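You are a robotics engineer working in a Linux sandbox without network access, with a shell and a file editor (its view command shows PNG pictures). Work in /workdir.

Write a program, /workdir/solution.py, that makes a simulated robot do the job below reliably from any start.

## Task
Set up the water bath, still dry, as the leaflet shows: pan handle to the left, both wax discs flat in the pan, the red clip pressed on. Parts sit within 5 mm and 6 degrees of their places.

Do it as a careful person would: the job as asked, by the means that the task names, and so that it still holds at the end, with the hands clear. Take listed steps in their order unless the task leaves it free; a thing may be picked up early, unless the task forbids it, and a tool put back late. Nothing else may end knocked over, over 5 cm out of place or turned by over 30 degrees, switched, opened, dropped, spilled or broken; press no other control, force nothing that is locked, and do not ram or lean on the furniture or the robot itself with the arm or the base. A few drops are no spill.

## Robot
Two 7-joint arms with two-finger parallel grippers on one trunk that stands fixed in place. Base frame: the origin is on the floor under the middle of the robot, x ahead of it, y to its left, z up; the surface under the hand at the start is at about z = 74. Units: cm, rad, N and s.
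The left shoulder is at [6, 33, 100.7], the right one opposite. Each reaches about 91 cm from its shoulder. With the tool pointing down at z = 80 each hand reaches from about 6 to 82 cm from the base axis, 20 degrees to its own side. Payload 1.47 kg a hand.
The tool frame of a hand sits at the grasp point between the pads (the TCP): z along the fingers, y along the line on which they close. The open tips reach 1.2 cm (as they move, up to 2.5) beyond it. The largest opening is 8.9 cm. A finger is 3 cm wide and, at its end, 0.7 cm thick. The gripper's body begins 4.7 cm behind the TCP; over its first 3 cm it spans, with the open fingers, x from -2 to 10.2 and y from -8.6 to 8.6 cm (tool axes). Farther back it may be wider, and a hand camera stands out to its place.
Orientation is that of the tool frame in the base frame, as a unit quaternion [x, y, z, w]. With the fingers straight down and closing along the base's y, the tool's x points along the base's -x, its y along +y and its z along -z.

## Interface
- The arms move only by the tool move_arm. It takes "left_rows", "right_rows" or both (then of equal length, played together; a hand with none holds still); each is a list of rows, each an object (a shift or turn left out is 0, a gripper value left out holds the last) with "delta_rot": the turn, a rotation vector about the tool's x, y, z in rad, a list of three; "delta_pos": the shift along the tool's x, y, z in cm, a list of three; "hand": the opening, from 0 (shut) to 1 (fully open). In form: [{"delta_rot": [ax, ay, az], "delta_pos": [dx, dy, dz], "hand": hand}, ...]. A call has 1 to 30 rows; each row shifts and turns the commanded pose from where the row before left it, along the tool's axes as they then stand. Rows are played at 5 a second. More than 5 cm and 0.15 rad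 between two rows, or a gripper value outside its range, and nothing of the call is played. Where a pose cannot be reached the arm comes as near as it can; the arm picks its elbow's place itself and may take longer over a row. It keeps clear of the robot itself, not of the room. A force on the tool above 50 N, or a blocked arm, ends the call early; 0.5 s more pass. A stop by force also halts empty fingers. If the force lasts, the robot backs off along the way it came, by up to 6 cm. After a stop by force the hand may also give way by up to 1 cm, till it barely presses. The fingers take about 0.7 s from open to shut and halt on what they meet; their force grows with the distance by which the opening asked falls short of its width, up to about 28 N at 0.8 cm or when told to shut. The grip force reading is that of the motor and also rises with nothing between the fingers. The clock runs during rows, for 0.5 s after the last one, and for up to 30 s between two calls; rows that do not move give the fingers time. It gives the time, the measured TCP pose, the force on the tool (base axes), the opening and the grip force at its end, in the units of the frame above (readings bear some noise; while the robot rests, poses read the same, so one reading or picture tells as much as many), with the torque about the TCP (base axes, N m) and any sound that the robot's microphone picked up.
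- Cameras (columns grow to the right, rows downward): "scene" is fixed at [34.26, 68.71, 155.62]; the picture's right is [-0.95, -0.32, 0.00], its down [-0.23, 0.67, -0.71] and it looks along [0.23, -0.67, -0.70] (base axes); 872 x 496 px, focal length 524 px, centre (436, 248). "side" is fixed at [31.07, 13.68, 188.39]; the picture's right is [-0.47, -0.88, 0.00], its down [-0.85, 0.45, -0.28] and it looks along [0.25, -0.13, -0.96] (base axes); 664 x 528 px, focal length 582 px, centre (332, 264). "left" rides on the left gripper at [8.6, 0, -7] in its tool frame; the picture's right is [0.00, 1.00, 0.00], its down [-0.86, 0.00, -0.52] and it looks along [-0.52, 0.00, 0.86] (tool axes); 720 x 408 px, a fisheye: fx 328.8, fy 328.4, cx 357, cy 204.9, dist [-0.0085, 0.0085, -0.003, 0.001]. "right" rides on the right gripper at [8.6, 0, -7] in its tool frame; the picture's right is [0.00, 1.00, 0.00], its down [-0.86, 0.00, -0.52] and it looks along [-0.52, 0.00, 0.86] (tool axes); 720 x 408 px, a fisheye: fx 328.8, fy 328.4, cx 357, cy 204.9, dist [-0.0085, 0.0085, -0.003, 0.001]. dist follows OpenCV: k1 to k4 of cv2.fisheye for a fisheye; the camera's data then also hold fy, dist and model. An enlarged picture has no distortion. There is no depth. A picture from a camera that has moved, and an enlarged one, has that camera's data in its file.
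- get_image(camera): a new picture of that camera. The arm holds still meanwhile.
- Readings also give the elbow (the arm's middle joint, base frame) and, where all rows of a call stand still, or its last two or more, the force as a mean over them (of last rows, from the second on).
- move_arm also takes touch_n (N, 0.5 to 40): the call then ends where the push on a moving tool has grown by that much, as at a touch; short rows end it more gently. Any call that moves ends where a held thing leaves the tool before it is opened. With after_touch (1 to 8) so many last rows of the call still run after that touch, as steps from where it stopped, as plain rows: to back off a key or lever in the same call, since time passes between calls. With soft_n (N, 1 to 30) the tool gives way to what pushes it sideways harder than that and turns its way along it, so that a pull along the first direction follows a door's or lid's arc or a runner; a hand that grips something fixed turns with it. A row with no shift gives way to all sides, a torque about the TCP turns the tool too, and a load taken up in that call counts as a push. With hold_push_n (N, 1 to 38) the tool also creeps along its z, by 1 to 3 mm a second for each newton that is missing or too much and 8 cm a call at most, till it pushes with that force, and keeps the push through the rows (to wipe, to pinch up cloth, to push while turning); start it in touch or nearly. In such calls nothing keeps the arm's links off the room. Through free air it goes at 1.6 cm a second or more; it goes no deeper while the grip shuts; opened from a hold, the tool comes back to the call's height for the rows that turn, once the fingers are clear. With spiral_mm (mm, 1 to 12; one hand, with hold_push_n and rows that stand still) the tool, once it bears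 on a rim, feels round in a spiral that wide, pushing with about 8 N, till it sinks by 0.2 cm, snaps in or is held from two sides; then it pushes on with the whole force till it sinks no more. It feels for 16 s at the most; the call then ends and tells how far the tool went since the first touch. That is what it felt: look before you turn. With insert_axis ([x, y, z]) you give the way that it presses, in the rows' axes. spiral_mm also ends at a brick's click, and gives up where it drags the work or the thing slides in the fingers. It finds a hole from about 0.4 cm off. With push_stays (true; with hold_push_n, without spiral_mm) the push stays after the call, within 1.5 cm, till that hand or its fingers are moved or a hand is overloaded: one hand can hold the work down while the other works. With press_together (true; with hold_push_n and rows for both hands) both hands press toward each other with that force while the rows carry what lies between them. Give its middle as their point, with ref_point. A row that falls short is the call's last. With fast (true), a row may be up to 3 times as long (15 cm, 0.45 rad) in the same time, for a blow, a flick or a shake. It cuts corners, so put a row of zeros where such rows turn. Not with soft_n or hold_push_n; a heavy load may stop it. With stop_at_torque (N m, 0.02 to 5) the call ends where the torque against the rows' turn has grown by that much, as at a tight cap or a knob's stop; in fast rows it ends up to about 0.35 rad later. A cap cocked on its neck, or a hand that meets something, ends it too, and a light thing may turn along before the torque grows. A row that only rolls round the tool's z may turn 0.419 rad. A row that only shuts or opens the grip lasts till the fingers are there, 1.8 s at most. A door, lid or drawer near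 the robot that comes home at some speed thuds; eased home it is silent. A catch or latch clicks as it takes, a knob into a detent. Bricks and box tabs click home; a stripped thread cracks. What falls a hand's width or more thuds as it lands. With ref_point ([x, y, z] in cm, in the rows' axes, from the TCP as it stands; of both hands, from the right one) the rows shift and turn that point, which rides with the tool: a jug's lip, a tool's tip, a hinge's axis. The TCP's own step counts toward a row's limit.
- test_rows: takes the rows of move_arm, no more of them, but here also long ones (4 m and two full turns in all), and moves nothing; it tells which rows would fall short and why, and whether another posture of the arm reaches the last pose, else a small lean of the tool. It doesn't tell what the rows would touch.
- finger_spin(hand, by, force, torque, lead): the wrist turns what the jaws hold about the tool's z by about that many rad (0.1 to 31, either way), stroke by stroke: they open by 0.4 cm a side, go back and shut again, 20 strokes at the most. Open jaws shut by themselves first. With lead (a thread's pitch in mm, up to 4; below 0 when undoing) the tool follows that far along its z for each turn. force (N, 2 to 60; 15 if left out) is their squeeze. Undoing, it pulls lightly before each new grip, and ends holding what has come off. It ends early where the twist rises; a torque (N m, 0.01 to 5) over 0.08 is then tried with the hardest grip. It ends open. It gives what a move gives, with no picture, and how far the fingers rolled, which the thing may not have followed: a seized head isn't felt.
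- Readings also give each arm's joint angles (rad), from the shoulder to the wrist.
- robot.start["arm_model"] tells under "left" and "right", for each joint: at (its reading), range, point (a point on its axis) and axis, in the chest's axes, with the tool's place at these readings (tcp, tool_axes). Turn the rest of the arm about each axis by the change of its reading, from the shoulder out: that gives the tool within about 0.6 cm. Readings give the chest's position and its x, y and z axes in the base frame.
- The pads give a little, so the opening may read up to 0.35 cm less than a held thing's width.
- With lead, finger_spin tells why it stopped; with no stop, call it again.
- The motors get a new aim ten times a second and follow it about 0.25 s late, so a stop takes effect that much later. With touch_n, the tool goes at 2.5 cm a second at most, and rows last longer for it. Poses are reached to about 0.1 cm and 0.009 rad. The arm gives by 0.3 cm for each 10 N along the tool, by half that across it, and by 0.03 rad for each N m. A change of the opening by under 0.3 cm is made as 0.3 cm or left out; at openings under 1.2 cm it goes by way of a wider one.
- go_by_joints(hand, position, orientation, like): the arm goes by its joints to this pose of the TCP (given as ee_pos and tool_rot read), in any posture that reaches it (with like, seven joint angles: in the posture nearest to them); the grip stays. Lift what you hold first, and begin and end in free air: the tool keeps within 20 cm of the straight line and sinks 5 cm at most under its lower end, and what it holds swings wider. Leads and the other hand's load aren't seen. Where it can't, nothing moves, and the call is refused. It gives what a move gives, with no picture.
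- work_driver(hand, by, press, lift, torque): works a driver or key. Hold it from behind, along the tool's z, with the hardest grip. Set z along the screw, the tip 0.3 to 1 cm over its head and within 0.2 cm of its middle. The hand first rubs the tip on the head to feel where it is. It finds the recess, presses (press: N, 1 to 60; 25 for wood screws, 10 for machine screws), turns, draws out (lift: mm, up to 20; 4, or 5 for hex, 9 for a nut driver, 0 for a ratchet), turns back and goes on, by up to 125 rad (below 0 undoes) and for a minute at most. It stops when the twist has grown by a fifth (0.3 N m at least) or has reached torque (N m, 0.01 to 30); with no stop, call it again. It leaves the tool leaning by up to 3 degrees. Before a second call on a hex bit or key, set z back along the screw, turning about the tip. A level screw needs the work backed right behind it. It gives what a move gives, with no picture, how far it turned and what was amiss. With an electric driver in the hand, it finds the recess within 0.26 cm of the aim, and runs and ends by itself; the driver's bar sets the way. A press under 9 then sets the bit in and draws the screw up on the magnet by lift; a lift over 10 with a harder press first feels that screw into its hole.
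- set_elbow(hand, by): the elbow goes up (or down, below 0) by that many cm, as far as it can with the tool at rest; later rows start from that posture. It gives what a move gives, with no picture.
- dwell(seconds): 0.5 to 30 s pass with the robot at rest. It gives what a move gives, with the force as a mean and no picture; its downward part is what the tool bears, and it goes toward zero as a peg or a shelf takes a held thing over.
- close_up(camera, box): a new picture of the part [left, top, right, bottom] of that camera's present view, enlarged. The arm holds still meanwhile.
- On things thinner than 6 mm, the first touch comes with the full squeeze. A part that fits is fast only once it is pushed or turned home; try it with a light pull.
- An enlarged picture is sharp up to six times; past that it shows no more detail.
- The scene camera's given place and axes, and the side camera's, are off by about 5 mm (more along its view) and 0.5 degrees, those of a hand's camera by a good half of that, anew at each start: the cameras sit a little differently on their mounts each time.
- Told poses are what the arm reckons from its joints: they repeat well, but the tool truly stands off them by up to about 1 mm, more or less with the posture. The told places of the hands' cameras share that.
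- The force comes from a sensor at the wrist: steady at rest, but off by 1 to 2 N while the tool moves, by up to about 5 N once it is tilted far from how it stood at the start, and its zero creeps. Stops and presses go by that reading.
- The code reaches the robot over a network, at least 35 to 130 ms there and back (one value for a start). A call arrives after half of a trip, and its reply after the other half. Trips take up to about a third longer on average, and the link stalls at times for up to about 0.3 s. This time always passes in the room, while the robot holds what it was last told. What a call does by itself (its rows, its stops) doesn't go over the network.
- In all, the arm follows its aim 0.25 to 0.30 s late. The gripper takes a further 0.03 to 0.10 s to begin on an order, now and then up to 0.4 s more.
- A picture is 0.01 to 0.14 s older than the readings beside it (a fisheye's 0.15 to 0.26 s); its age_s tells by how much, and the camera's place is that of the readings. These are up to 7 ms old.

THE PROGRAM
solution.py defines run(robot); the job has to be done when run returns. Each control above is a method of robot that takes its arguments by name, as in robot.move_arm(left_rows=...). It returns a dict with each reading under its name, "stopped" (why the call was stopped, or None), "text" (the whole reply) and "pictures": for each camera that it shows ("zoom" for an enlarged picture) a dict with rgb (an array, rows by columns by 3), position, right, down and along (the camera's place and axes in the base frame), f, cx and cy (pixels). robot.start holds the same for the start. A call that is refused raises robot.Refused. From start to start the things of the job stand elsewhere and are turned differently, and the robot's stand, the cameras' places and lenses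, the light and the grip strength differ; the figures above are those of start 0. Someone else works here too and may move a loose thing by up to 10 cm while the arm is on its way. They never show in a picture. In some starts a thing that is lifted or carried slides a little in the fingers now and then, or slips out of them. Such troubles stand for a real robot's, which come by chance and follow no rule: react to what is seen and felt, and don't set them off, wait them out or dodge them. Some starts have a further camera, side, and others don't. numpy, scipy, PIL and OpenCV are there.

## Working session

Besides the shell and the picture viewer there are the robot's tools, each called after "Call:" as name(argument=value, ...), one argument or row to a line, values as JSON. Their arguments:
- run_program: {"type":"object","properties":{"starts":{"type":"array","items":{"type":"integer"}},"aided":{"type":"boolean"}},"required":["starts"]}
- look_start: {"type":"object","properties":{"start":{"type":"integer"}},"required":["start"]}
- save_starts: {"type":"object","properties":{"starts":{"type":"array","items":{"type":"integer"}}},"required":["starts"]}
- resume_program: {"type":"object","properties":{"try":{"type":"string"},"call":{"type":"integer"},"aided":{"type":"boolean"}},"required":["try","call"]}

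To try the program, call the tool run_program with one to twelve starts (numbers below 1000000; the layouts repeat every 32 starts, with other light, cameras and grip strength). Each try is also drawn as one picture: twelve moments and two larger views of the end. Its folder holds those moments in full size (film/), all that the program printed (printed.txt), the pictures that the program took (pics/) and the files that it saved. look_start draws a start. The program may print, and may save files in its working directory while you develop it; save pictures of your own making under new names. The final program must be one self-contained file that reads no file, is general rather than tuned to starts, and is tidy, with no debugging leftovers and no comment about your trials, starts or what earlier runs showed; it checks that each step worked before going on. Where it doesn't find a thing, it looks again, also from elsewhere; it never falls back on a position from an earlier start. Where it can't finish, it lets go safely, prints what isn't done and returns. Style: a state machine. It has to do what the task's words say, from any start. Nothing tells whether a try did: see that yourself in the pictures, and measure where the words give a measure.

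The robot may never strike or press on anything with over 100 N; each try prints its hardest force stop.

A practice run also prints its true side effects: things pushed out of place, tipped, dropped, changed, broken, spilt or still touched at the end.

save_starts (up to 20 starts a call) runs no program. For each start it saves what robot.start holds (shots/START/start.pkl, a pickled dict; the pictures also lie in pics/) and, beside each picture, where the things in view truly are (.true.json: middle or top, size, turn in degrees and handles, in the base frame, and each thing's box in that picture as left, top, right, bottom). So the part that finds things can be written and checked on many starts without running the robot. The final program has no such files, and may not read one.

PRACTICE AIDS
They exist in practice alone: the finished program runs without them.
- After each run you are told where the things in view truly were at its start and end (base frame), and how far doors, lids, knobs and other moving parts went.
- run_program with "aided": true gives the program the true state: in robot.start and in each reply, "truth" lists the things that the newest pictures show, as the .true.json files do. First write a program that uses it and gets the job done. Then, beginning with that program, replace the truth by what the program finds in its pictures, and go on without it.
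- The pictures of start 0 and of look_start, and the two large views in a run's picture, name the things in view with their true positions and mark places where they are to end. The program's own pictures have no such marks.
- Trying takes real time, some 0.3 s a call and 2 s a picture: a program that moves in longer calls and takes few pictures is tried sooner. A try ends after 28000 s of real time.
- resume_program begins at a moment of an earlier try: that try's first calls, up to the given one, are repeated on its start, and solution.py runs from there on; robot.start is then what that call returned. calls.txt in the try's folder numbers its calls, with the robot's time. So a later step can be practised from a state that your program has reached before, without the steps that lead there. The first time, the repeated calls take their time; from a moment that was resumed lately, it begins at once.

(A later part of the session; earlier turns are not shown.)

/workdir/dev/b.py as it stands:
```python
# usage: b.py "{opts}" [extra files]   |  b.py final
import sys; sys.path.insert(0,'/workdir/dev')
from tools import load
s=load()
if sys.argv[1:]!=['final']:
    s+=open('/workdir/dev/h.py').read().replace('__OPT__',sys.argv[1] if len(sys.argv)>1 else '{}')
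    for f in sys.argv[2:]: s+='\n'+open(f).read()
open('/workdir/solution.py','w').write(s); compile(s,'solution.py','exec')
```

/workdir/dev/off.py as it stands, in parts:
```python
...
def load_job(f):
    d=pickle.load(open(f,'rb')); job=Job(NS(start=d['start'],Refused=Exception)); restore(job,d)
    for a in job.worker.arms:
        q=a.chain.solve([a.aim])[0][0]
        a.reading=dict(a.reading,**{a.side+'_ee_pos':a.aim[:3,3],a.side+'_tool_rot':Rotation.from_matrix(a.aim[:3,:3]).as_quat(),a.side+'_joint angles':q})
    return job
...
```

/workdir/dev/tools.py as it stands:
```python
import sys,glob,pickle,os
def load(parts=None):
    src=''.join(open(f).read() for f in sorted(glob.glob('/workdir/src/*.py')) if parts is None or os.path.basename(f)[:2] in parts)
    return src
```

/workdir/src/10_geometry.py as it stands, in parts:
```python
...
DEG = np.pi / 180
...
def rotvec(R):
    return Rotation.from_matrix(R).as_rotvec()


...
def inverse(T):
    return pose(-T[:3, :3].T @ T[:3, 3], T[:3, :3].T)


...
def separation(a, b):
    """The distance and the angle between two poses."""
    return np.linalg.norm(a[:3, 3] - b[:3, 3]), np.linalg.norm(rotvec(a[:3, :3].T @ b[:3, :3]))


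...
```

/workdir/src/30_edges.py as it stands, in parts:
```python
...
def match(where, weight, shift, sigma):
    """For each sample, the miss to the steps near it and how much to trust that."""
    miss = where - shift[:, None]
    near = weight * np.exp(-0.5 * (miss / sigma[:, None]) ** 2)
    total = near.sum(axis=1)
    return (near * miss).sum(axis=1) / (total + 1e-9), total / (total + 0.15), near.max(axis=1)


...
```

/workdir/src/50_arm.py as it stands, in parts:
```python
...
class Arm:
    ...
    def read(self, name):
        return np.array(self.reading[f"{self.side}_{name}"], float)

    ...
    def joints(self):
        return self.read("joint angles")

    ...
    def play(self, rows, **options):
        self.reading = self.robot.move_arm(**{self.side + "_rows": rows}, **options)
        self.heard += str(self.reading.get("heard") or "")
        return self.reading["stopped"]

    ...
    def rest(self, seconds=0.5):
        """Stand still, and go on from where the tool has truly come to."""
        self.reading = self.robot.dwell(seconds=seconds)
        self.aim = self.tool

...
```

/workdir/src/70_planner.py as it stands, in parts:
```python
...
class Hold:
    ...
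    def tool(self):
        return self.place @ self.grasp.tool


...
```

```bash
cd /workdir; for d in runs/042_* runs/040_*; do python3 - $d <<'E'
import sys,re
d=sys.argv[1]; L=open(d+'/dev.txt').read().split('\n')
idx=[i for i,l in enumerate(L) if 'PLAN thermometer' in l]
if idx:
    out=[]
    for l in L[idx[-1]:]:
        if 'plan' in l: out.append(re.sub(r'.*-> (\w) .*(sl\d+).*(cam.*)',r'\1 \2 \3',l))
        m=re.match(r'  #\d+ (measure_grip|watch|inspect) (thermometer|pan|clip).*? d \[([^\]]*)\]',l)
        if m:
            v=[float(x) for x in m[3].split()]
            if m[1]=='inspect' and m[2]!='pan': continue
            out.append(f'{m[1][:2]}{m[2][0]}({v[0]:.2f} {v[1]:.2f} {v[2]:.2f}'+(f' r {v[3]:.1f} {v[4]:.1f})' if m[2][0]=='t' else ')'))
            if m[2]=='pan': break
    print(d[5:],*out)
E
done
```

```text
042_start65 l sl55 cam75 met(1.01 0.01 -0.71 r 0.3 -5.9) met(0.04 -0.05 -0.02 r -0.1 -0.6) wat(-0.13 -0.08 0.04 r -2.9 0.4) wac(0.01 0.15 -0.03) inp(0.01 -0.04 0.02)
042_start66 l sl45 cam90 met(0.17 0.01 -0.15 r 0.1 -0.1) met(-0.12 0.04 0.09 r 0.2 -4.3) met(-0.02 -0.01 0.01 r -0.1 0.0) wat(-0.12 -0.19 0.16 r -4.8 0.1) wac(-0.06 -0.02 -0.01) wat(-0.01 0.02 0.04 r -0.1 -0.1) wac(-0.03 -0.01 0.02) inp(0.03 -0.02 -0.04)
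042_start67 l sl55 cam76 met(0.09 0.03 -0.05 r 0.0 -2.1) met(-0.03 -0.07 0.02 r -0.2 0.1) met(-0.01 0.00 0.01 r 0.1 0.0) wat(0.08 -0.14 0.10 r -3.1 0.6) wac(0.20 0.31 0.04) wat(-0.03 -0.00 0.01 r -0.1 0.1) wac(0.01 0.07 -0.02) inp(-0.03 -0.32 0.07)
042_start68 l sl45 cam75 met(0.02 0.03 -0.02 r -0.1 -0.2) met(0.08 0.07 -0.08 r 0.4 -0.4) wat(-0.02 0.09 0.18 r -2.0 1.1) wac(-0.03 0.07 0.09) inp(0.09 0.14 -0.04)
042_start70 l sl55 cam105 met(0.08 0.02 0.00 r 0.1 -1.7) met(-0.00 -0.01 0.01 r -0.2 0.1) wat(-0.00 -0.10 0.07 r -3.1 -0.5) wac(-0.00 0.11 -0.04) wat(0.08 0.02 -0.04 r 0.2 -0.3) wac(0.02 0.02 -0.02) inp(0.00 -0.16 -0.03)
042_start71 r sl55 cam-76 met(0.13 0.00 -0.03 r 0.0 -2.2) met(-0.01 0.01 0.01 r 0.1 -0.1) wat(0.02 0.17 0.12 r 3.5 0.7) wac(0.01 -0.05 0.08) wat(-0.05 -0.03 0.03 r -0.0 -0.0) wac(-0.01 -0.01 -0.00) inp(-0.01 0.29 0.01)
042_start72 l sl55 cam74 met(-0.09 -0.03 0.01 r -0.1 -1.4) met(-0.02 0.06 0.02 r 0.3 0.0) wat(0.11 -0.21 0.23 r -2.9 1.2) wac(0.08 -0.04 0.03) wat(-0.04 -0.00 0.06 r -0.5 0.2) wac(-0.01 -0.01 -0.00) inp(-0.02 -0.11 -0.09)
042_start74 r sl55 cam-76 met(0.13 -0.01 0.01 r 0.1 -1.1) met(-0.08 -0.01 0.07 r -0.2 -0.9) wat(-0.08 0.13 0.01 r 2.9 0.7) wac(-0.03 -0.00 -0.05) inp(-0.06 0.39 0.01)
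042_start76 r sl55 cam-75 met(-0.04 0.01 -0.12 r -0.0 -2.2) met(-0.02 -0.01 0.02 r -0.0 -0.1) wat(-0.05 0.10 0.14 r 3.3 0.7) wac(0.05 -0.08 -0.02) wat(-0.02 -0.03 0.00 r -0.1 0.1) wac(0.00 -0.02 0.00) inp(-0.02 0.26 -0.01)
042_start78 r sl55 cam-74 met(0.17 0.00 -0.17 r 0.1 0.3) met(-0.04 -0.03 0.03 r -0.3 -2.0) met(-0.01 -0.01 0.01 r -0.0 0.0) wat(-0.11 0.05 0.20 r 3.3 0.8) wac(-0.03 -0.12 0.13) inp(0.01 -0.23 -0.02)
042_start81 l sl0 cam-135 met(0.07 -0.05 -0.08 r -0.0 0.1) l sl0 cam-0 l sl0 cam-0 l sl0 cam-0 l sl0 cam-0 l sl0 cam-0 l sl0 cam-120 l sl0 cam-0 l sl0 cam-120 l sl0 cam-120 l sl0 cam-0 l sl0 cam-120 l sl0 cam-150 l sl0 cam-0 l sl0 cam-120 l sl0 cam-120
040_start13 r sl55 cam-92 met(0.20 -0.03 -0.02 r -0.1 -2.0) met(-0.02 0.02 0.02 r 0.1 -0.1) wat(0.05 0.07 0.07 r 2.5 0.6) wac(-0.08 -0.10 -0.06) inp(0.03 0.02 0.02)
040_start15 r sl55 cam-75 met(0.08 0.03 0.01 r 0.1 -0.5) met(-0.02 -0.01 0.02 r -0.0 -1.4) wat(-0.14 0.12 0.16 r 3.6 0.6) wac(-0.15 0.05 0.19) met(0.05 0.10 -0.05 r -0.1 -1.2) wat(0.00 0.00 0.00 r 0.0 0.0)
040_start16 r sl55 cam-77 met(0.07 0.02 -0.15 r -0.0 -0.1) met(-0.04 -0.05 0.04 r -0.2 -1.6) met(0.00 -0.00 -0.00 r -0.0 -0.0) wat(-0.10 0.26 0.08 r 3.0 1.0) wac(-0.02 -0.25 0.04) met(-0.03 0.08 0.15 r 0.0 -3.2) met(0.01 -0.03 -0.00 r -0.2 -0.0) wat(0.00 0.00 0.00 r 0.0 0.0)
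040_start18 l sl55 cam104 met(0.09 -0.01 -0.02 r 0.1 -2.3) met(-0.01 -0.00 0.01 r -0.2 0.0) wat(0.10 -0.23 0.17 r -2.9 -1.0) wac(0.03 -0.04 0.06) wat(0.05 -0.01 -0.01 r -0.3 0.1) wac(0.02 0.02 -0.03) inp(0.04 -0.20 -0.01)
040_start19 l sl55 cam105 met(0.04 0.04 -0.13 r 0.0 -1.6) met(-0.18 -0.01 0.06 r 0.0 0.1) wat(0.07 0.09 0.09 r -3.3 -0.6) wac(0.03 0.14 -0.01) wat(-0.01 -0.02 -0.05 r -0.1 0.2) wac(-0.02 0.01 0.01) inp(0.01 -0.18 0.01)
040_start37 l sl45 cam75 met(0.23 0.02 -0.10 r -0.1 0.1) met(0.00 0.01 -0.00 r 0.3 -0.0) wat(0.01 0.00 0.06 r -0.6 0.7) wac(0.00 0.07 0.09) inp(0.07 0.19 0.08)
040_start41 r sl55 cam-74 met(0.07 -0.01 0.02 r 0.1 -1.4) met(-0.04 -0.00 0.03 r -0.0 0.0) wat(-0.16 0.16 0.09 r 3.1 0.8) wac(0.01 -0.09 -0.02) met(-0.01 0.11 0.09 r 0.0 -3.3) met(-0.02 -0.01 0.01 r 0.0 -0.0) wat(-0.08 0.05 0.07 r 3.1 0.9) wac(0.00 -0.07 -0.01) wat(0.01 0.12 -0.02 r 0.0 -0.1) wac(0.02 -0.05 -0.06) inp(-0.01 0.17 0.01)
040_start43 l sl55 cam76 met(0.06 -0.01 -0.04 r 0.0 -2.1) met(-0.03 -0.00 0.03 r 0.1 -0.1) met(-0.02 -0.01 0.02 r -0.1 0.0) wat(-0.02 0.04 0.13 r -2.9 0.2) wac(0.14 0.38 0.11) inp(-0.17 -0.43 -0.09)
040_start44 l sl55 cam76 met(0.02 0.04 -0.14 r 0.3 -1.6) met(-0.00 -0.07 0.00 r -0.2 -0.0) met(0.00 0.01 0.00 r 0.1 -0.0) wat(-0.09 -0.13 0.14 r -2.8 0.5) wac(0.03 0.36 0.16) inp(-0.06 -0.19 0.16)
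040_start50 l sl45 cam91 met(0.25 0.03 -0.16 r 0.1 0.6) met(0.03 0.02 -0.03 r -0.1 0.0) wat(-0.04 0.02 0.00 r -0.2 0.1) wac(-0.02 0.06 0.03) inp(0.05 0.12 0.02)
040_start52 l sl55 cam75 met(0.14 0.04 -0.01 r -0.0 0.5) met(-0.06 -0.02 0.04 r 0.0 -2.1) met(0.01 -0.00 -0.01 r -0.0 0.0) wat(-0.03 -0.03 0.11 r -3.1 0.7) wac(0.05 0.20 0.01) wat(0.02 -0.02 -0.01 r -0.1 -0.2) wac(0.01 0.03 -0.01) inp(-0.12 -0.22 0.02)
040_start9 r sl45 cam-45 inp(-0.11 0.03 0.11)
```

```bash
cd /workdir; cat src/30_edges.py; cat dev/off.py
```

```text
# ---------------------------------------------------------------------------------------------
# Fitting shapes to pictures
# ---------------------------------------------------------------------------------------------

class View:
    """An undistorted picture, the pose of its camera and what is known to stand in its way."""

    def __init__(self, picture, camera, covers=()):
        self.f, self.centre = picture["f"], np.array([picture["cx"], picture["cy"]]) - 0.5
        self.camera, self.covers = camera, list(covers)
        self.rgb = picture["rgb"]
        self.size = np.array(self.rgb.shape[1::-1])
        self.smooth = cv2.GaussianBlur(self.rgb.astype(np.float32), (0, 0), 0.8)

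    @property
    def eye(self):
        return self.camera[:3, 3]

    def project(self, points):
        """Pixels and depths of points of the base frame."""
        local = (points - self.eye) @ self.camera[:3, :3]
        depth = np.maximum(local[..., 2], 1e-3)
        return self.centre + self.f * local[..., :2] / depth[..., None], depth

    def rays(self, pixels):
        flat = (np.asarray(pixels, float) - self.centre) / self.f
        local = np.concatenate([flat, np.ones(flat.shape[:-1] + (1,))], axis=-1)
        return unit(local @ self.camera[:3, :3].T)

    def on_level(self, pixels, z):
        rays = self.rays(pixels)
        return self.eye + rays * ((z - self.eye[2]) / np.minimum(rays[..., 2:], -1e-3))

    def holds(self, pixels, border=3):
        return np.all((pixels > border) & (pixels < self.size - 1 - border), axis=-1)

    def sees(self, points, others=()):
        """Which points lie in the picture with nothing in front of them."""
        seen = self.holds(self.project(points)[0])
        seen[seen] = in_sight(points[seen], self.eye, self.covers + list(others))
        return seen


def in_sight(points, eye, things):
    """Which points none of the things hides from an eye."""
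    seen = np.ones(len(points), bool)
    for shape, T in things:
        back = inverse(T)
        seen[seen] = ~shape.blocks(apply(back, points[seen]), apply(back, eye), 0.05)
    return seen


def sample(image, pixels):
    pixels = pixels.astype(np.float32)
    return cv2.remap(image, pixels[..., 0], pixels[..., 1], cv2.INTER_LINEAR,
                     borderMode=cv2.BORDER_REPLICATE)


def facing_edges(shape, eye):
    """Indices of the edge samples of a shape that show from a point of its own frame."""
    edges = shape.edges
    sight = unit(eye - edges[:, :3])
    front_a = np.sum(sight * edges[:, 6:9], axis=1) > 0
    front_b = np.sum(sight * edges[:, 9:12], axis=1) > 0
    end_on = np.abs(np.sum(sight * edges[:, 3:6], axis=1)) > 0.97
    index = np.flatnonzero(((front_a != front_b) | (front_a & (edges[:, 12] > 0))) & ~end_on)
    return index[~shape.blocks(edges[index, :3], eye, -0.02)]


def visible_edges(shape, T, view, others=()):
    """Indices of the edge samples of a shape at pose T that show in a view."""
    index = facing_edges(shape, apply(inverse(T), view.eye))
    return index[view.sees(apply(T, shape.edges[index, :3]), others)]


def project_edges(edges, T, view):
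    """Points, pixels, the edges' normals in the picture, and depths."""
    points = apply(T, edges[:, :3])
    pixels, depth = view.project(points)
    ahead = view.project(points + 0.01 * edges[:, 3:6] @ T[:3, :3].T)[0]
    along = unit(ahead - pixels)
    return points, pixels, along[:, ::-1] * [-1, 1], depth


def find_steps(view, pixels, normals, reach):
    """Steps of colour along each normal: their offsets in pixels and weights from 0 to 1."""
    offsets = np.arange(-reach - 2, reach + 3)
    along = normals[:, ::-1] * [1, -1]
    line = pixels[:, None] + offsets[None, :, None] * normals[:, None]
    profile = sum(sample(view.smooth, line + k * along[:, None]) for k in (-3, -1.5, 0, 1.5, 3)) / 5
    rise = profile[:, 2:] - profile[:, :-2]
    slope = np.linalg.norm(rise, axis=2)
    contrast = np.linalg.norm(rise[:, 1:-1] / (profile[:, 2:-2] + 25), axis=2)
    before, here, after = slope[:, :-2], slope[:, 1:-1], slope[:, 2:]
    peak = (here > before) & (here >= after)
    where = offsets[2:-2] + 0.5 * (before - after) / np.minimum(before - 2 * here + after, -1e-6)
    weight = np.where(peak, contrast ** 2 / (contrast ** 2 + 0.09 ** 2), 0)
    return np.where(peak, where, 0), weight


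def pixel_rates(view, points, normals, depth, about):
    """How far each edge moves along its normal for a shift and a turn about a point."""
    flat = (view.project(points)[0] - view.centre) / view.f
    local = np.column_stack([normals, -np.sum(normals * flat, axis=1)]) * (view.f / depth)[:, None]
    rate = local @ view.camera[:3, :3].T
    return np.hstack([rate, np.cross(points - about, rate)])


def match(where, weight, shift, sigma):
    """For each sample, the miss to the steps near it and how much to trust that."""
    miss = where - shift[:, None]
    near = weight * np.exp(-0.5 * (miss / sigma[:, None]) ** 2)
    total = near.sum(axis=1)
    return (near * miss).sum(axis=1) / (total + 1e-9), total / (total + 0.15), near.max(axis=1)


FREE = np.diag([1, 1, 1, 5, 5, 5.0])
LEVEL = np.diag([1, 1, 1, 1e8, 1e8, 5.0])
SLIDING = np.diag([1, 1, 1e6, 1e8, 1e8, 5.0])
SHIFTING = np.diag([1, 1, 1e6, 1e9, 1e9, 1e9])
IN_FINGERS = np.diag([1, 100, 1, 300, 5, 300.0])
ON_MOUNT = np.diag([10, 10, 10, 4e4, 4e4, 4e4])


@dataclass
class Fit:
    pose: np.ndarray
    score: float = 0.0
    count: int = 0
    scores: list = field(default_factory=list)
    spread: float = np.inf


def fit_shape(shape, start, views, others=(), blur=(0.4, 0.2, 0.1, 0.05, 0.03), hold=None):
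    """Move a shape from `start` till its edges lie on those of the views.  `blur` lists the
    shrinking search widths in cm; `hold` is a 6 x 6 stiffness that ties the pose to `start`."""
    T = start
    about = apply(start, shape.centre)
    hold = FREE if hold is None else hold
    normal = hold
    for width in blur:
        batches = []
        for view in views:
            index = visible_edges(shape, T, view, others)
            if len(index) >= 5:
                points, pixels, normals, depth = project_edges(shape.edges[index], T, view)
                sigma = np.maximum(width * view.f / depth, 0.9)
                steps = find_steps(view, pixels, normals, int(min(3 * sigma.max() + 1, 70)))
                batches.append((pixel_rates(view, points, normals, depth, about), sigma, *steps))
        if not batches:
            return Fit(T)
        moved = T @ inverse(start)
        gone = np.concatenate([apply(moved, about) - about, rotvec(moved[:3, :3])])
        step = np.zeros(6)
        for _ in range(7):
            normal, right = hold.astype(float), -hold @ (gone + step)
            for rates, sigma, where, weight in batches:
                miss, trust, _ = match(where, weight, rates @ step, sigma)
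                weighted = rates.T * (0.25 * trust / sigma ** 2)
                normal, right = normal + weighted @ rates, right + weighted @ miss
            step = step + 1.4 * np.linalg.solve(normal, right)
        T = nudged(T, step, about)
    fit = rate_shape(shape, T, views, others)
    fit.spread = np.sqrt(np.linalg.eigvalsh(np.linalg.inv(normal)[:3, :3])[-1])
    return fit


def rate_shape(shape, T, views, others=(), width=0.04):
    """The share of a shape's visible edges that the views bear out."""
    fit, total = Fit(T), 0.0
    for view in views:
        index = visible_edges(shape, T, view, others)
        if len(index) < 5:
            fit.scores.append(np.nan)
            continue
        _, pixels, normals, depth = project_edges(shape.edges[index], T, view)
        sigma = np.maximum(width * view.f / depth, 1.0)
        steps = find_steps(view, pixels, normals, int(min(3 * sigma.max() + 1, 70)))
        support = match(*steps, np.zeros(len(index)), sigma)[2]
        fit.scores.append(support.mean())
        fit.count += len(index)
        total += support.sum()
    fit.score = total / max(fit.count, 1)
    return fit

from lib import *
from types import SimpleNamespace as NS
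_h=open('/workdir/dev/h.py').read()
exec(_h[_h.index('def snap'):_h.index('def staged')])
def load_job(f):
    d=pickle.load(open(f,'rb')); job=Job(NS(start=d['start'],Refused=Exception)); restore(job,d)
    for a in job.worker.arms:
        q=a.chain.solve([a.aim])[0][0]
        a.reading=dict(a.reading,**{a.side+'_ee_pos':a.aim[:3,3],a.side+'_tool_rot':Rotation.from_matrix(a.aim[:3,:3]).as_quat(),a.side+'_joint angles':q})
    return job
def load_views(f):
    d=pickle.load(open(f,'rb'))
    d['V']=[View(v,v['camera'],[(fingers_shape(d['gap']),v['tool'])]) for v in d['views']]
    return d
def pic_views(run,names,job,gap=8.88):
    out=[]
    for n in names:
        j=json.load(open(f'{run}/pics/{n:03d}_zoom.json')); j['rgb']=cv2.imread(f'{run}/pics/{n:03d}_zoom.png')[:,:,::-1].copy()
        T=told(j); tool=T@inverse(CAMERA_MOUNT)
        arm=job.worker.arms[0 if j.get('side',None)=='left' or (j.get('side') is None and n in LEFTS) else 1]
        out.append(View(j,T@arm.camera_error,[(fingers_shape(gap),tool)]))
    return out
LEFTS=set()
```

```bash
cd /workdir; ls runs/042_start74/ | grep "v5[2-4]"; python3 -c "
import cv2,numpy as np
a=cv2.imread('runs/042_start74/v525_meas_therm.jpg'); b=cv2.imread('runs/042_start74/v536_watch_therm.jpg')
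a=cv2.resize(a,(840,840)); cv2.imwrite('tmp/x.png',np.hstack([a,b]))"; grep -n "^52[3-6]\|^53[0-6]" runs/042_start74/calls.txt | cut -c1-150; ls runs/042_start74/pics | tail -30 | head -30 | tr '\n' ' '
```

```text
v522_meas_therm.jpg
v525_meas_therm.jpg
v527_glan_clip.jpg
v536_watch_therm.jpg
v549_insp_therm.jpg
523:523 968.8 s move_arm
524:524 969.9 s dwell
525:525 970.0 s close_up
526:526 971.5 s dwell
530:530 977.8 s dwell
531:531 977.8 s close_up
532:532 980.1 s move_arm
533:533 981.2 s dwell
534:534 981.3 s close_up
535:535 986.4 s move_arm
536:536 988.1 s go_by_joints
571_zoom.json 571_zoom.png 574_zoom.json 574_zoom.png 576_zoom.json 576_zoom.png 580_zoom.json 580_zoom.png 583_zoom.json 583_zoom.png 596_zoom.json 596_zoom.png 599_zoom.json 599_zoom.png 602_zoom.json 602_zoom.png 605_zoom.json 605_zoom.png 609_zoom.json 609_zoom.png 612_zoom.json 612_zoom.png 615_zoom.json 615_zoom.png 618_zoom.json 618_zoom.png 621_zoom.json 621_zoom.png 624_zoom.json 624_zoom.png 
```

View /workdir/tmp/x.png

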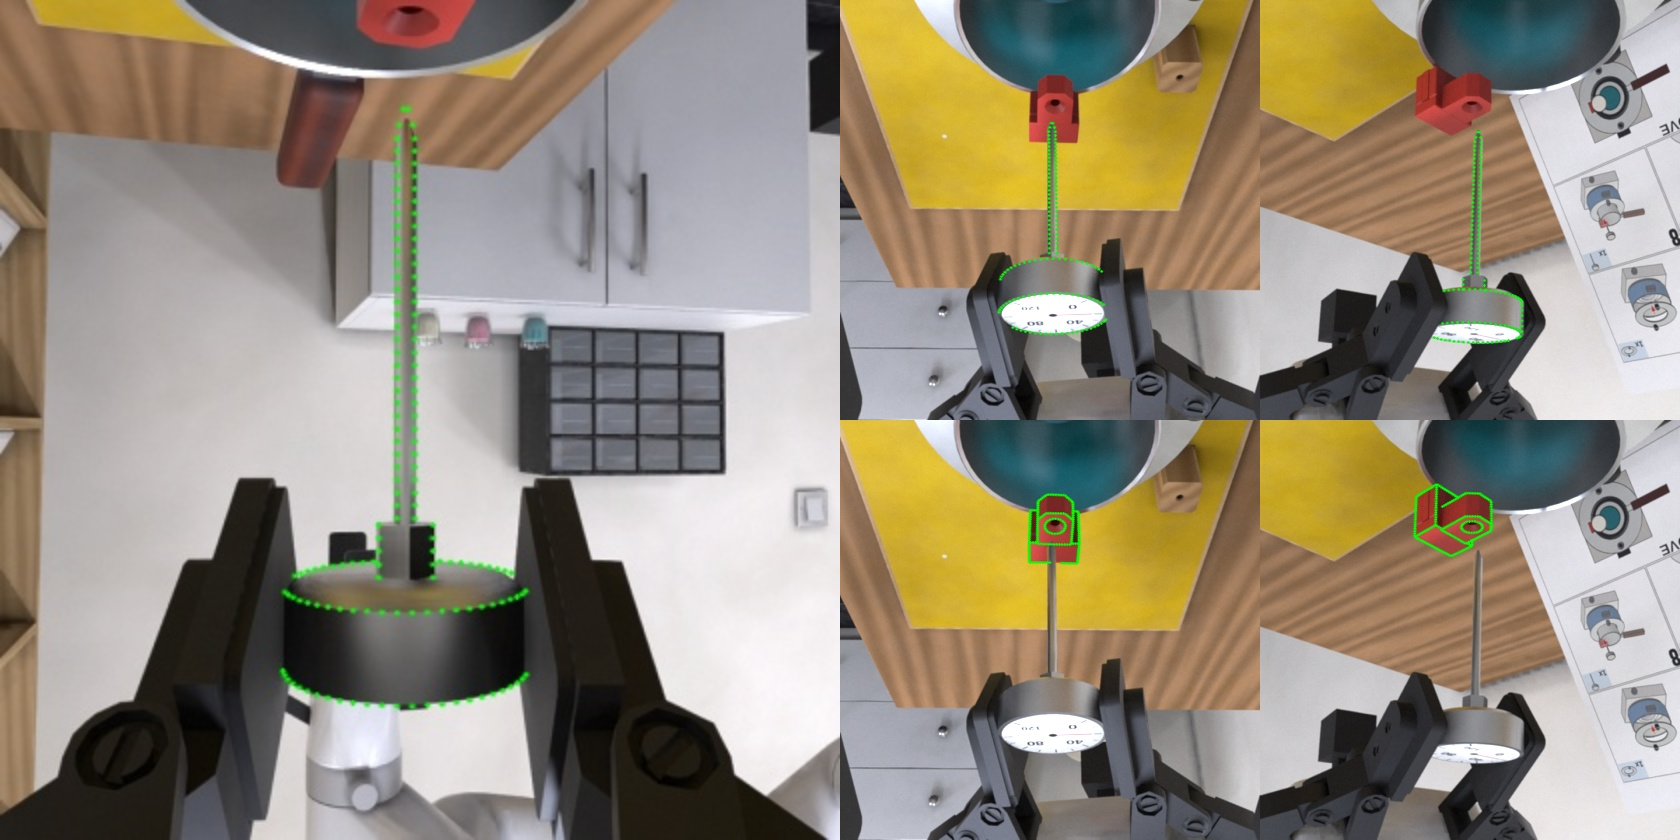

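```bash
cd /workdir; for d in 040_start43 042_start67 040_start44 042_start71; do echo == $d; tac runs/$d/dev.txt | awk '/PLAN thermometer/{print; n++; if(n==1) exit} {print}' | tac | grep -v "^#\|plan" | head -14 | sed -E 's/ [0-9.]+ \[[0-9. ]+\] [0-9]+ d/ d/' | cut -c1-170; grep "inspect \(pan\|clip\)" runs/$d/dev.txt | sed -E 's/ [0-9.]+ \[[0-9. ]+\] [0-9]+ d/ d/' | tail -6 | cut -c1-120; done
```

```text
== 040_start43
  #467 glance thermometer d [ 0.04  0.03  0.    0.   -0.   -0.04] at [61.59 26.33 77.21] tilt 90.6 hd -176.2
  #474 measure_grip thermometer d [ 0.06 -0.01 -0.04  0.02 -2.14 -0.02] at [61.42 29.72 82.08] tilt 92.4 hd -169.5
  #477 measure_grip thermometer d [-0.03 -0.    0.03  0.07 -0.14 -0.11] at [ 62.84   0.39 103.07] tilt 0.4 hd -89.0
  #479 glance clip d [-0.15 -0.39  0.   -0.    0.   -0.  ] at [62.75 -0.97 91.75] tilt 0.0 hd -88.8
  #482 measure_grip thermometer d [-0.02 -0.01  0.02 -0.11  0.04  0.16] at [ 62.61  -0.17 102.93] tilt 0.4 hd -89.0
  #484 glance clip d [ 0.01  0.01  0.   -0.    0.   -0.  ] at [62.76 -0.96 91.75] tilt 0.0 hd -88.8
  #492 watch thermometer d [-0.02  0.04  0.13 -2.9   0.24 -0.  ] spread 0.038 [array([ 63., -25., 111.]), array([ 54., -16., 120.])]
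  #492 watch clip d [ 0.14  0.38  0.11  0.    0.   -0.16] spread 0.018 
   #496 move_arm stop: stopped in row 7 (left hand): touch [] [1.1 0.  0.5]
  #505 inspect thermometer d [-0.06 -0.01 -0.09 -1.71  0.07 -0.  ] at [62.7  -0.15 95.  ] tilt 1.7 hd -88.9
  err [ 0.34 -0.18 -0.09] [0.4 1.7]
  #512 inspect collar d [-0.1  -0.16 -0.04  0.    0.   -0.41] at [62.68  2.93 86.39] tilt 0.0 hd 89.7
  #519 inspect pan d [-0.17 -0.43 -0.09 -0.    0.   -1.61] at [62.73  2.66 83.11] tilt 0.0 hd -91.5
  #525 inspect upper wax disc d [-0.09 -0.33  0.01  0.    0.    0.  ] at [62.73  2.78 85.2 ] tilt 0.0 hd 29.9
  #409 inspect clip d [0.11 0.23 0.09 0.08 0.35 2.03] at [62.91 -0.64 91.95] tilt 0.0 hd -88.4
  #442 inspect pan d [ 0.14  0.21 -0.02  0.   -0.    0.57] at [62.9   3.1  83.19] tilt 0.0 hd -89.8
  #456 inspect clip d [-0.01  0.05 -0.2   0.   -0.    1.57] at [62.9  -0.59 91.75] tilt 0.0 hd -88.8
  #519 inspect pan d [-0.17 -0.43 -0.09 -0.    0.   -1.61] at [62.73  2.66 83.11] tilt 0.0 hd -91.5
  #577 inspect pan d [-0.19  0.27 -0.89  0.1   0.99  3.21] at [62.51  2.87 83.14] tilt 0.0 hd -87.7
  #618 inspect pan d [-0.09  0.03 -0.02  0.24  0.07  0.31] at [62.67  2.93 83.1 ] tilt 0.0 hd -89.6
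== 042_start67
  #618 glance thermometer d [ 0.02  0.03 -0.   -0.   -0.   -0.17] at [62.11 30.08 77.31] tilt 90.0 hd -179.5
  #625 measure_grip thermometer d [ 0.09  0.03 -0.05  0.03 -2.1  -0.05] at [62.75 33.43 82.12] tilt 92.2 hd -164.5
  #628 measure_grip thermometer d [-0.03 -0.07  0.02 -0.24  0.13  0.36] at [ 63.26   0.06 103.08] tilt 0.4 hd -103.6
  #630 glance clip d [-0.17 -0.28  0.   -0.    0.   -0.  ] at [62.97 -1.02 91.79] tilt 0.0 hd -88.7
  #633 measure_grip thermometer d [-0.01  0.    0.01  0.06  0.01 -0.09] at [ 62.93  -0.28 103.05] tilt 0.3 hd -103.6
  #635 glance clip d [-0.02 -0.03  0.   -0.    0.   -0.  ] at [62.96 -1.05 91.79] tilt 0.0 hd -88.7
  #643 watch thermometer d [ 0.08 -0.14  0.1  -3.12  0.56 -0.02] spread 0.106 [array([ 58., -19., 108.]), array([ 59., -14., 115.])]
  #643 watch clip d [ 0.2   0.31  0.04  0.    0.   -0.48] spread 0.025 
  #651 watch thermometer d [-0.03 -0.    0.01 -0.07  0.08 -0.  ] spread 0.020 [array([ 63., -19., 108.]), array([ 55., -15., 112.])]
  #651 watch clip d [ 0.01  0.07 -0.02  0.   -0.    0.1 ] spread 0.020 
   #655 move_arm stop: stopped in row 7 (left hand): touch [] [ 0.4 -0.9 -0.4]
  #664 inspect thermometer d [-0.05 -0.03 -0.    0.02  0.16 -0.  ] at [63.07 -0.29 95.08] tilt 0.0 hd -104.2
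  err [ 0.36 -0.07 -0.  ] [0.37 0.  ]
  #671 inspect collar d [-0.08 -0.06  0.    0.    0.    0.07] at [63.05  2.8  86.44] tilt 0.0 hd 90.1
  #507 inspect pan d [-0.08 -0.04  0.08  0.    0.   -0.  ] at [63.03  2.88 83.24] tilt 0.0 hd -89.8
  #522 inspect clip d [ 0.05 -0.02 -0.02 -2.54 -0.1  -0.72] at [ 49.86 -21.31  75.3 ] tilt 28.1 hd -49.2
  #564 inspect clip d [ 0.08  0.19 -0.01 -0.09 -0.24  1.18] at [63.12 -0.75 91.89] tilt 0.0 hd -88.9
  #594 inspect pan d [ 0.11  0.18 -0.09  0.   -0.    0.65] at [63.11  2.95 83.17] tilt 0.0 hd -89.4
  #607 inspect clip d [-0.01 -0.02 -0.02 -0.    0.    0.75] at [63.14 -0.74 91.79] tilt 0.0 hd -88.7
  #677 inspect pan d [-0.03 -0.32  0.07 -0.    0.    0.17] at [63.08  2.64 83.23] tilt 0.0 hd -89.2
== 040_start44
  #522 glance thermometer d [ 0.02  0.04 -0.   -0.   -0.   -0.11] at [70.19 17.31 77.32] tilt 90.6 hd -173.7
  #529 measure_grip thermometer d [ 0.02  0.04 -0.14  0.27 -1.6  -0.39] at [70.64 20.64 82.12] tilt 92.1 hd -156.3
  #532 measure_grip thermometer d [-0.   -0.07  0.   -0.17 -0.    0.26] at [ 63.15  -4.71 103.  ] tilt 0.4 hd -104.1
  #534 glance clip d [-0.03 -0.36  0.   -0.    0.   -0.  ] at [63.02 -5.86 91.71] tilt 0.0 hd -89.0
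  #537 measure_grip thermometer d [ 0.    0.01  0.    0.05 -0.02 -0.08] at [ 63.04  -5.16 102.96] tilt 0.3 hd -104.1
  #539 glance clip d [ 0.    0.02  0.   -0.    0.   -0.  ] at [63.02 -5.84 91.71] tilt 0.0 hd -89.0
  #547 watch thermometer d [-0.09 -0.13  0.14 -2.82  0.51  0.01] spread 0.118 [array([ 58., -24., 108.]), array([ 59., -19., 115.])]
  #547 watch clip d [ 0.03  0.36  0.16  0.   -0.   -0.49] spread 0.025 
   #551 move_arm stop: stopped in row 7 (left hand): touch [] [1.3 0.2 1.6]
  #560 inspect thermometer d [ 0.03  0.05 -0.13  0.01 -0.32  0.  ] at [62.89 -4.93 94.97] tilt 0.0 hd -104.7
  err [ 0.23 -0.14 -0.13] [0.3 0. ]
  #567 inspect collar d [-0.02 -0.1   0.05  0.   -0.   -0.3 ] at [63.01 -1.82 86.44] tilt 0.0 hd 90.8
  #573 inspect pan d [-0.06 -0.19  0.16  0.   -0.   -1.31] at [62.97 -1.98 83.28] tilt 0.0 hd -91.0
  #579 inspect upper wax disc d [-0.08 -0.24  0.14 -0.    0.   -0.  ] at [62.82 -1.99 85.23] tilt 0.0 hd 0.6
  #420 inspect pan d [-0.02  0.02 -0.06  0.   -0.   -0.03] at [63.   -1.84 83.12] tilt 0.0 hd -89.9
  #426 inspect clip d [ 0.07 -0.04  0.11  0.    0.    0.54] at [ 60.88 -15.95  75.35] tilt 0.0 hd -126.9
  #462 inspect clip d [-0.03  0.1   0.07  0.16 -0.01  0.38] at [63.01 -5.53 91.94] tilt 0.0 hd -89.5
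  #496 inspect pan d [ 0.    0.14 -0.11  0.    0.    0.4 ] at [63.03 -1.79 83.12] tilt 0.0 hd -89.6
  #510 inspect clip d [ 0.04  0.03 -0.23  0.    0.    1.  ] at [63.05 -5.5  91.71] tilt 0.0 hd -89.0
  #573 inspect pan d [-0.06 -0.19  0.16  0.   -0.   -1.31] at [62.97 -1.98 83.28] tilt 0.0 hd -91.0
== 042_start71
  #527 glance thermometer d [ 0.04 -0.    0.    0.    0.   -0.1 ] at [51.38 13.28 77.32] tilt 90.3 hd -80.8
  #534 measure_grip thermometer d [ 0.13  0.   -0.03  0.04 -2.22 -0.05] at [47.93 13.33 82.06] tilt 92.4 hd -61.0
  #539 measure_grip thermometer d [-0.01  0.01  0.01  0.14 -0.11 -0.21] at [ 63.13  -4.93 102.93] tilt 0.6 hd 104.0
  #541 glance clip d [-0.    0.11  0.   -0.    0.   -0.  ] at [63.05 -5.64 91.76] tilt 0.0 hd -90.7
  #549 watch thermometer d [0.02 0.17 0.12 3.46 0.65 0.01] spread 0.142 [array([ 63.,  20., 110.]), array([ 54.,  10., 112.])]
  #549 watch clip d [ 0.01 -0.05  0.08 -0.   -0.    0.01] spread 0.020 
  #557 watch thermometer d [-0.05 -0.03  0.03 -0.04 -0.02  0.  ] spread 0.026 [array([ 63.,  15., 108.]), array([ 53.,  12., 108.])]
  #557 watch clip d [-0.01 -0.01 -0.    0.   -0.   -0.07] spread 0.021 
   #561 move_arm stop: stopped in row 7 (right hand): touch [] [ 0.9 -0.5  1.1]
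  #571 inspect thermometer d [ 0.   -0.09 -0.03  0.87 -0.15 -0.  ] at [63.03 -4.62 95.01] tilt 0.9 hd 104.5
  err [-0.25 -0.04 -0.03] [0.25 0.94]
  #578 inspect collar d [-0.06  0.01  0.05 -0.44  0.78  0.51] at [62.9  -2.07 86.45] tilt 0.9 hd 88.5
  #585 inspect pan d [-0.01  0.29  0.01  0.    0.   -0.33] at [62.95 -1.78 83.12] tilt 0.0 hd -90.3
  #591 inspect upper wax disc d [-0.03  0.31  0.04  0.    0.   -0.  ] at [63.02 -1.95 85.29] tilt 0.0 hd -89.8
  #433 inspect pan d [-0.1   0.06  0.05  0.   -0.   -0.  ] at [62.93 -2.07 83.19] tilt 0.0 hd -89.6
  #440 inspect clip d [ 0.01 -0.   -0.04  0.   -0.   -1.15] at [ 61.99 -14.58  75.29] tilt 0.0 hd 88.1
  #475 inspect clip d [-0.02 -0.    0.09 -3.47 -2.49  0.55] at [63.02 -5.83 91.93] tilt 4.2 hd -89.1
  #503 inspect pan d [-0.06  0.11 -0.08  0.   -0.   -0.29] at [62.95 -2.06 83.11] tilt 0.0 hd -89.9
  #515 inspect clip d [ 0.09 -0.01  0.   -0.   -0.   -0.81] at [63.05 -5.75 91.76] tilt 0.0 hd -90.7
  #585 inspect pan d [-0.01  0.29  0.01  0.    0.   -0.33] at [62.95 -1.78 83.12] tilt 0.0 hd -90.3
```

```bash
cd /workdir; awk '$1>=474 && $1<=499 || (p && $1=="miss") {p=1; if($1=="miss") print; else print $1,$2,$3,$4,$5,"q",$10,$11,$12,$13,$14,$15,$16,"F",$21,$22,$23; next} {p=0}' runs/040_start43/joints.txt | head -50; echo; awk '$1>=525 && $1<=543 || (p && $1=="miss") {p=1; if($1=="miss") print; else print $1,$2,$3,$4,$5,"q",$10,$11,$12,$13,$14,$15,$16,"F",$21,$22,$23; next} {p=0}' runs/042_start74/joints.txt | head -50
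```

```text
475 left 63.22 1.9 104.0 q 0.04 0.602 0.222 1.29 0.895 1.386 1.314 F 0.6 0.1 0.1
   miss [-0.01  0.18  0.19] [-0.27 -0.34 -0.02]
480 left 62.99 1.29 103.76 q 0.049 0.606 0.225 1.293 0.899 1.381 1.325 F 0.7 0.2 -0.4
   miss [-0.08 -0.   -0.07] [-0.19  0.27 -0.16]
485 left 63.1 1.3 103.88 q 0.052 0.604 0.222 1.288 0.888 1.377 1.33 F 0.8 0.4 -0.3
   miss [0.04 0.02 0.04] [ 0.37 -0.07 -0.19]
486 right 62.76 -14.01 109.68 q 0.002 0.332 0.117 1.379 0.592 1.393 1.588 F -0.4 -0.3 -0.2
   miss [-0.02  0.03 -0.03] [-0.33  0.28 -0.08]
489 right 58.44 -7.68 114.54 q 0.34 0.267 0.075 1.244 0.105 1.461 2.501 F 0.2 -0.3 -0.3
   miss [ 0.02 -0.05  0.01] [ 0.06 -0.16 -0.02]
492 right 55.79 -50.0 110.89 q -0.188 0.19 -0.168 1.401 0.037 1.553 -0.346 F -0.3 -0.3 -0.3
   miss [-0.21  0.   -0.11] [ 0.34 -0.11 -0.34]
493 left 63.29 1.54 104.04 q 0.07 0.606 0.208 1.258 0.848 1.386 1.365 F 0.8 0.2 -0.6
   miss [0.06 0.01 0.11] [ 0.08 -0.23  0.16]
494 left 63.24 1.38 100.3 q 0.072 0.625 0.209 1.325 0.859 1.328 1.3 F 1.0 0.1 -0.4
495 left 63.12 1.25 96.45 q 0.075 0.654 0.211 1.379 0.871 1.271 1.237 F 1.2 0.3 -0.2
496 left 63.1 1.19 95.91 q 0.077 0.66 0.213 1.384 0.873 1.264 1.229 F 1.1 0.0 0.5
497 left 63.1 1.19 95.91 q 0.077 0.66 0.213 1.384 0.873 1.264 1.229 F 1.0 0.0 0.2
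498 left 63.1 1.19 95.9 q 0.079 0.66 0.211 1.382 0.869 1.264 1.234 F 0.7 -0.1 -0.2
499 left 64.0 4.7 98.5 q 0.026 0.646 0.195 1.332 0.85 1.356 1.248 F 0.7 -0.1 -0.1
   miss [-0.01 -0.03 -0.03] [ 0.16  0.13 -0.08]

528 right 63.19 -1.14 103.88 q 0.173 0.593 0.044 1.286 0.986 1.417 1.304 F 0.0 -0.2 -0.9
   miss [-0.01  0.03  0.  ] [-0.08 -0.11 -0.17]
529 left 62.85 6.79 109.03 q 0.407 0.433 -0.175 1.201 0.483 1.422 1.777 F 0.5 -0.6 -0.8
   miss [-0.   -0.1  -0.02] [-0.    0.05  0.24]
532 left 52.93 10.08 109.79 q 0.522 -0.264 -0.122 2.18 0.328 0.656 2.548 F 0.8 -1.4 -0.8
   miss [-0.05 -0.01 -0.  ] [-0.28 -0.09  0.03]
535 left 55.76 50.02 111.06 q 0.344 0.25 -0.812 1.4 0.183 1.564 -0.449 F 0.6 -0.2 0.3
   miss [-0.24  0.02  0.06] [-0.11 -0.34  0.34]
536 left 56.0 50.04 111.02 q -0.311 0.197 -0.023 1.386 0.007 1.56 -0.333 F 0.4 0.0 -0.5
537 right 63.26 -1.21 104.02 q 0.192 0.588 0.03 1.267 0.942 1.414 1.332 F 0.0 -0.5 -0.9
   miss [0.02 0.06 0.1 ] [-0.14 -0.1  -0.21]
538 right 63.18 -1.03 100.23 q 0.197 0.609 0.035 1.332 0.953 1.356 1.269 F -0.3 -1.2 -0.2
539 right 63.14 -0.92 96.43 q 0.199 0.641 0.042 1.382 0.967 1.304 1.204 F -0.1 -1.3 -0.5
540 right 63.16 -0.92 95.87 q 0.197 0.648 0.044 1.386 0.969 1.297 1.196 F -0.1 -0.8 0.5
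541 right 63.16 -0.92 95.87 q 0.197 0.648 0.044 1.386 0.969 1.297 1.196 F -0.4 -0.5 0.0
542 right 63.03 -0.83 95.83 q 0.199 0.644 0.045 1.389 0.97 1.293 1.196 F -0.1 -0.2 -0.6
543 right 63.95 -4.38 98.54 q 0.143 0.627 0.028 1.344 0.946 1.384 1.211 F -0.2 -0.6 -0.6
   miss [-0.07  0.08  0.03] [-0.06 -0.08 -0.03]
```

```bash
cd /workdir; cat > tmp/a.py <<'E'
import sys; sys.path.insert(0,'/workdir/dev')
from off import *
for f,ns in(('runs/042_start74/s537_PLACE.pkl',(537,538,539,540,541)),('runs/040_start43/s493_PLACE.pkl',(493,494,495,496,497))):
    job=load_job(f); print(job.put.tool[:3,3], job.worker.arm.aim[:3,3], separation(job.put.tool,job.worker.arm.aim))
    for l in open(f.rsplit('/',1)[0]+'/joints.txt'):
        w=l.split()
        if w[0].isdigit() and int(w[0]) in ns:
            R=Rotation.from_quat([float(x) for x in w[5:9]]).as_matrix()
            print(w[0],np.array([float(x) for x in w[2:5]])-job.put.tool[:3,3],rotvec(R@job.put.tool[:3,:3].T)/DEG)
E
python3 tmp/a.py; grep -n "^53[789]\|^540" runs/042_start74/calls.txt
```

```text
[63.24  -1.27  95.923] [ 63.24   -1.27  103.923] (np.float64(8.0), np.float64(2.1746018582156633e-17))
537 [0.02  0.06  8.097] [-0.139 -0.096 -0.209]
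538 [-0.06   0.24   4.307] [-0.076 -0.016 -0.176]
539 [-0.1    0.35   0.507] [-0.076 -0.016 -0.176]
540 [-0.08   0.35  -0.053] [-0.076 -0.016 -0.176]
541 [-0.08   0.35  -0.053] [-0.1   -0.127 -0.33 ]
[63.227  1.526 95.933] [ 63.227   1.526 103.933] (np.float64(8.0), np.float64(2.4598003380553808e-17))
493 [0.063 0.014 8.107] [ 0.078 -0.225  0.157]
494 [ 0.013 -0.146  4.367] [ 0.015 -0.145  0.125]
495 [-0.107 -0.276  0.517] [ 0.015 -0.145  0.125]
496 [-0.127 -0.336 -0.023] [ 0.015 -0.145  0.125]
497 [-0.127 -0.336 -0.023] [ 0.015 -0.145  0.125]
537:537 989.4 s move_arm
538:538 996.0 s move_arm
539:539 1002.6 s move_arm
540:540 1004.6 s move_arm
```

```bash
cd /workdir; cat > tmp/x_round.py <<'E'
def experiment(job):
    a=job.worker.arms[0]
    def t(row,n=30,**k):
        a.rest(); T=a.tool; a.play([row]*n,**k); a.rest(); C=inverse(T)@a.tool
        print(row,k,(C[:3,3]/n).round(4).tolist(),(rotvec(C[:3,:3])/n).round(5).tolist())
    for k in ({},{'touch_n':5}):
        for s in (1,-1):
            t({'delta_pos':[s*0.1049,s*0.0751,s*0.0949]},**k)
    for s in (1,-1):
        t({'delta_rot':[s*0.00449,s*0.00351,s*0.01449]})
    for s in (1,-1):
        t({'delta_rot':[s*0.00049,s*0.0,s*0.00751]})
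E
python3 dev/b.py "{}" tmp/x_round.py
```

```text
(no output)
```

Call:
run_program(
  starts=[0],
  aided=true,
)

```text
start 0: the program ran to its end; ended at 71 s after 24 calls; force stops 0; side effects: none; picture: runs/044_start0/film.png
truly, at the start (base frame, cm): enamel pot middle [67.9, 28.0, 78.3], turned 167.0 degrees; trivet middle [50.5, 28.6, 76.1], turned 93.0 degrees; steam collar middle [71.1, -41.2, 76.7], turned -77.0 degrees; melting pan middle [53.5, -40.2, 80.4], turned -83.0 degrees; wax disc middle [49.2, 10.5, 76.1], turned -114.0 degrees; wax disc middle [62.2, 10.4, 76.1], turned 8.0 degrees; dial thermometer middle [54.1, -20.8, 77.2], turned 48.0 degrees; thermometer clip middle [62.6, -22.7, 76.4], turned -18.0 degrees; wax warmer middle [62.4, -7.0, 78.2], turned -90.0 degrees; yellow work board middle [62.0, -7.0, 76.9], turned -90.0 degrees
truly, at the end (base frame, cm): enamel pot middle [67.9, 28.0, 78.3], turned 167.0 degrees; trivet middle [50.5, 28.6, 76.1], turned 93.0 degrees; steam collar middle [71.1, -41.2, 76.7], turned -77.0 degrees; melting pan middle [53.5, -40.2, 80.4], turned -83.0 degrees; wax disc middle [49.2, 10.5, 76.1], turned -114.0 degrees; wax disc middle [62.2, 10.4, 76.1], turned 8.0 degrees; dial thermometer middle [54.1, -20.8, 77.2], turned 48.0 degrees; thermometer clip middle [62.6, -22.7, 76.4], turned -18.0 degrees; wax warmer middle [62.4, -7.0, 78.2], turned -90.0 degrees; yellow work board middle [62.0, -7.0, 76.9], turned -90.0 degrees
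{'delta_pos': [0.1049, 0.0751, 0.0949]} {} [0.0998, 0.081, 0.0895] [0.0, 0.0, 0.0]
{'delta_pos': [-0.1049, -0.0751, -0.0949]} {} [-0.1005, -0.0816, -0.0878] [0.0, 0.0, 0.0]
{'delta_pos': [0.1049, 0.0751, 0.0949]} {'touch_n': 5} [0.1012, 0.081, 0.0872] [0.0, 0.0, 0.0]
{'delta_pos': [-0.1049, -0.0751, -0.0949]} {'touch_n': 5} [-0.0995, -0.0816, -0.0875] [0.0, 0.0, 0.0]
{'delta_rot': [0.00449, 0.00351, 0.01449]} {} [-0.0013, 0.0007, -0.0013] [0.00444, 0.00355, 0.0144]
{'delta_rot': [-0.00449, -0.00351, -0.01449]} {} [0.0009, 0.0017, -0.0005] [-0.00448, -0.0034, -0.01435]
{'delta_rot': [0.00049, 0.0, 0.00751]} {} [-0.0, -0.0007, 0.001] [0.00065, -0.00022, 0.00755]
{'delta_rot': [-0.00049, -0.0, -0.00751]} {} [0.0005, -0.0022, 0.0007] [-0.00062, -0.00012, -0.00748]
```

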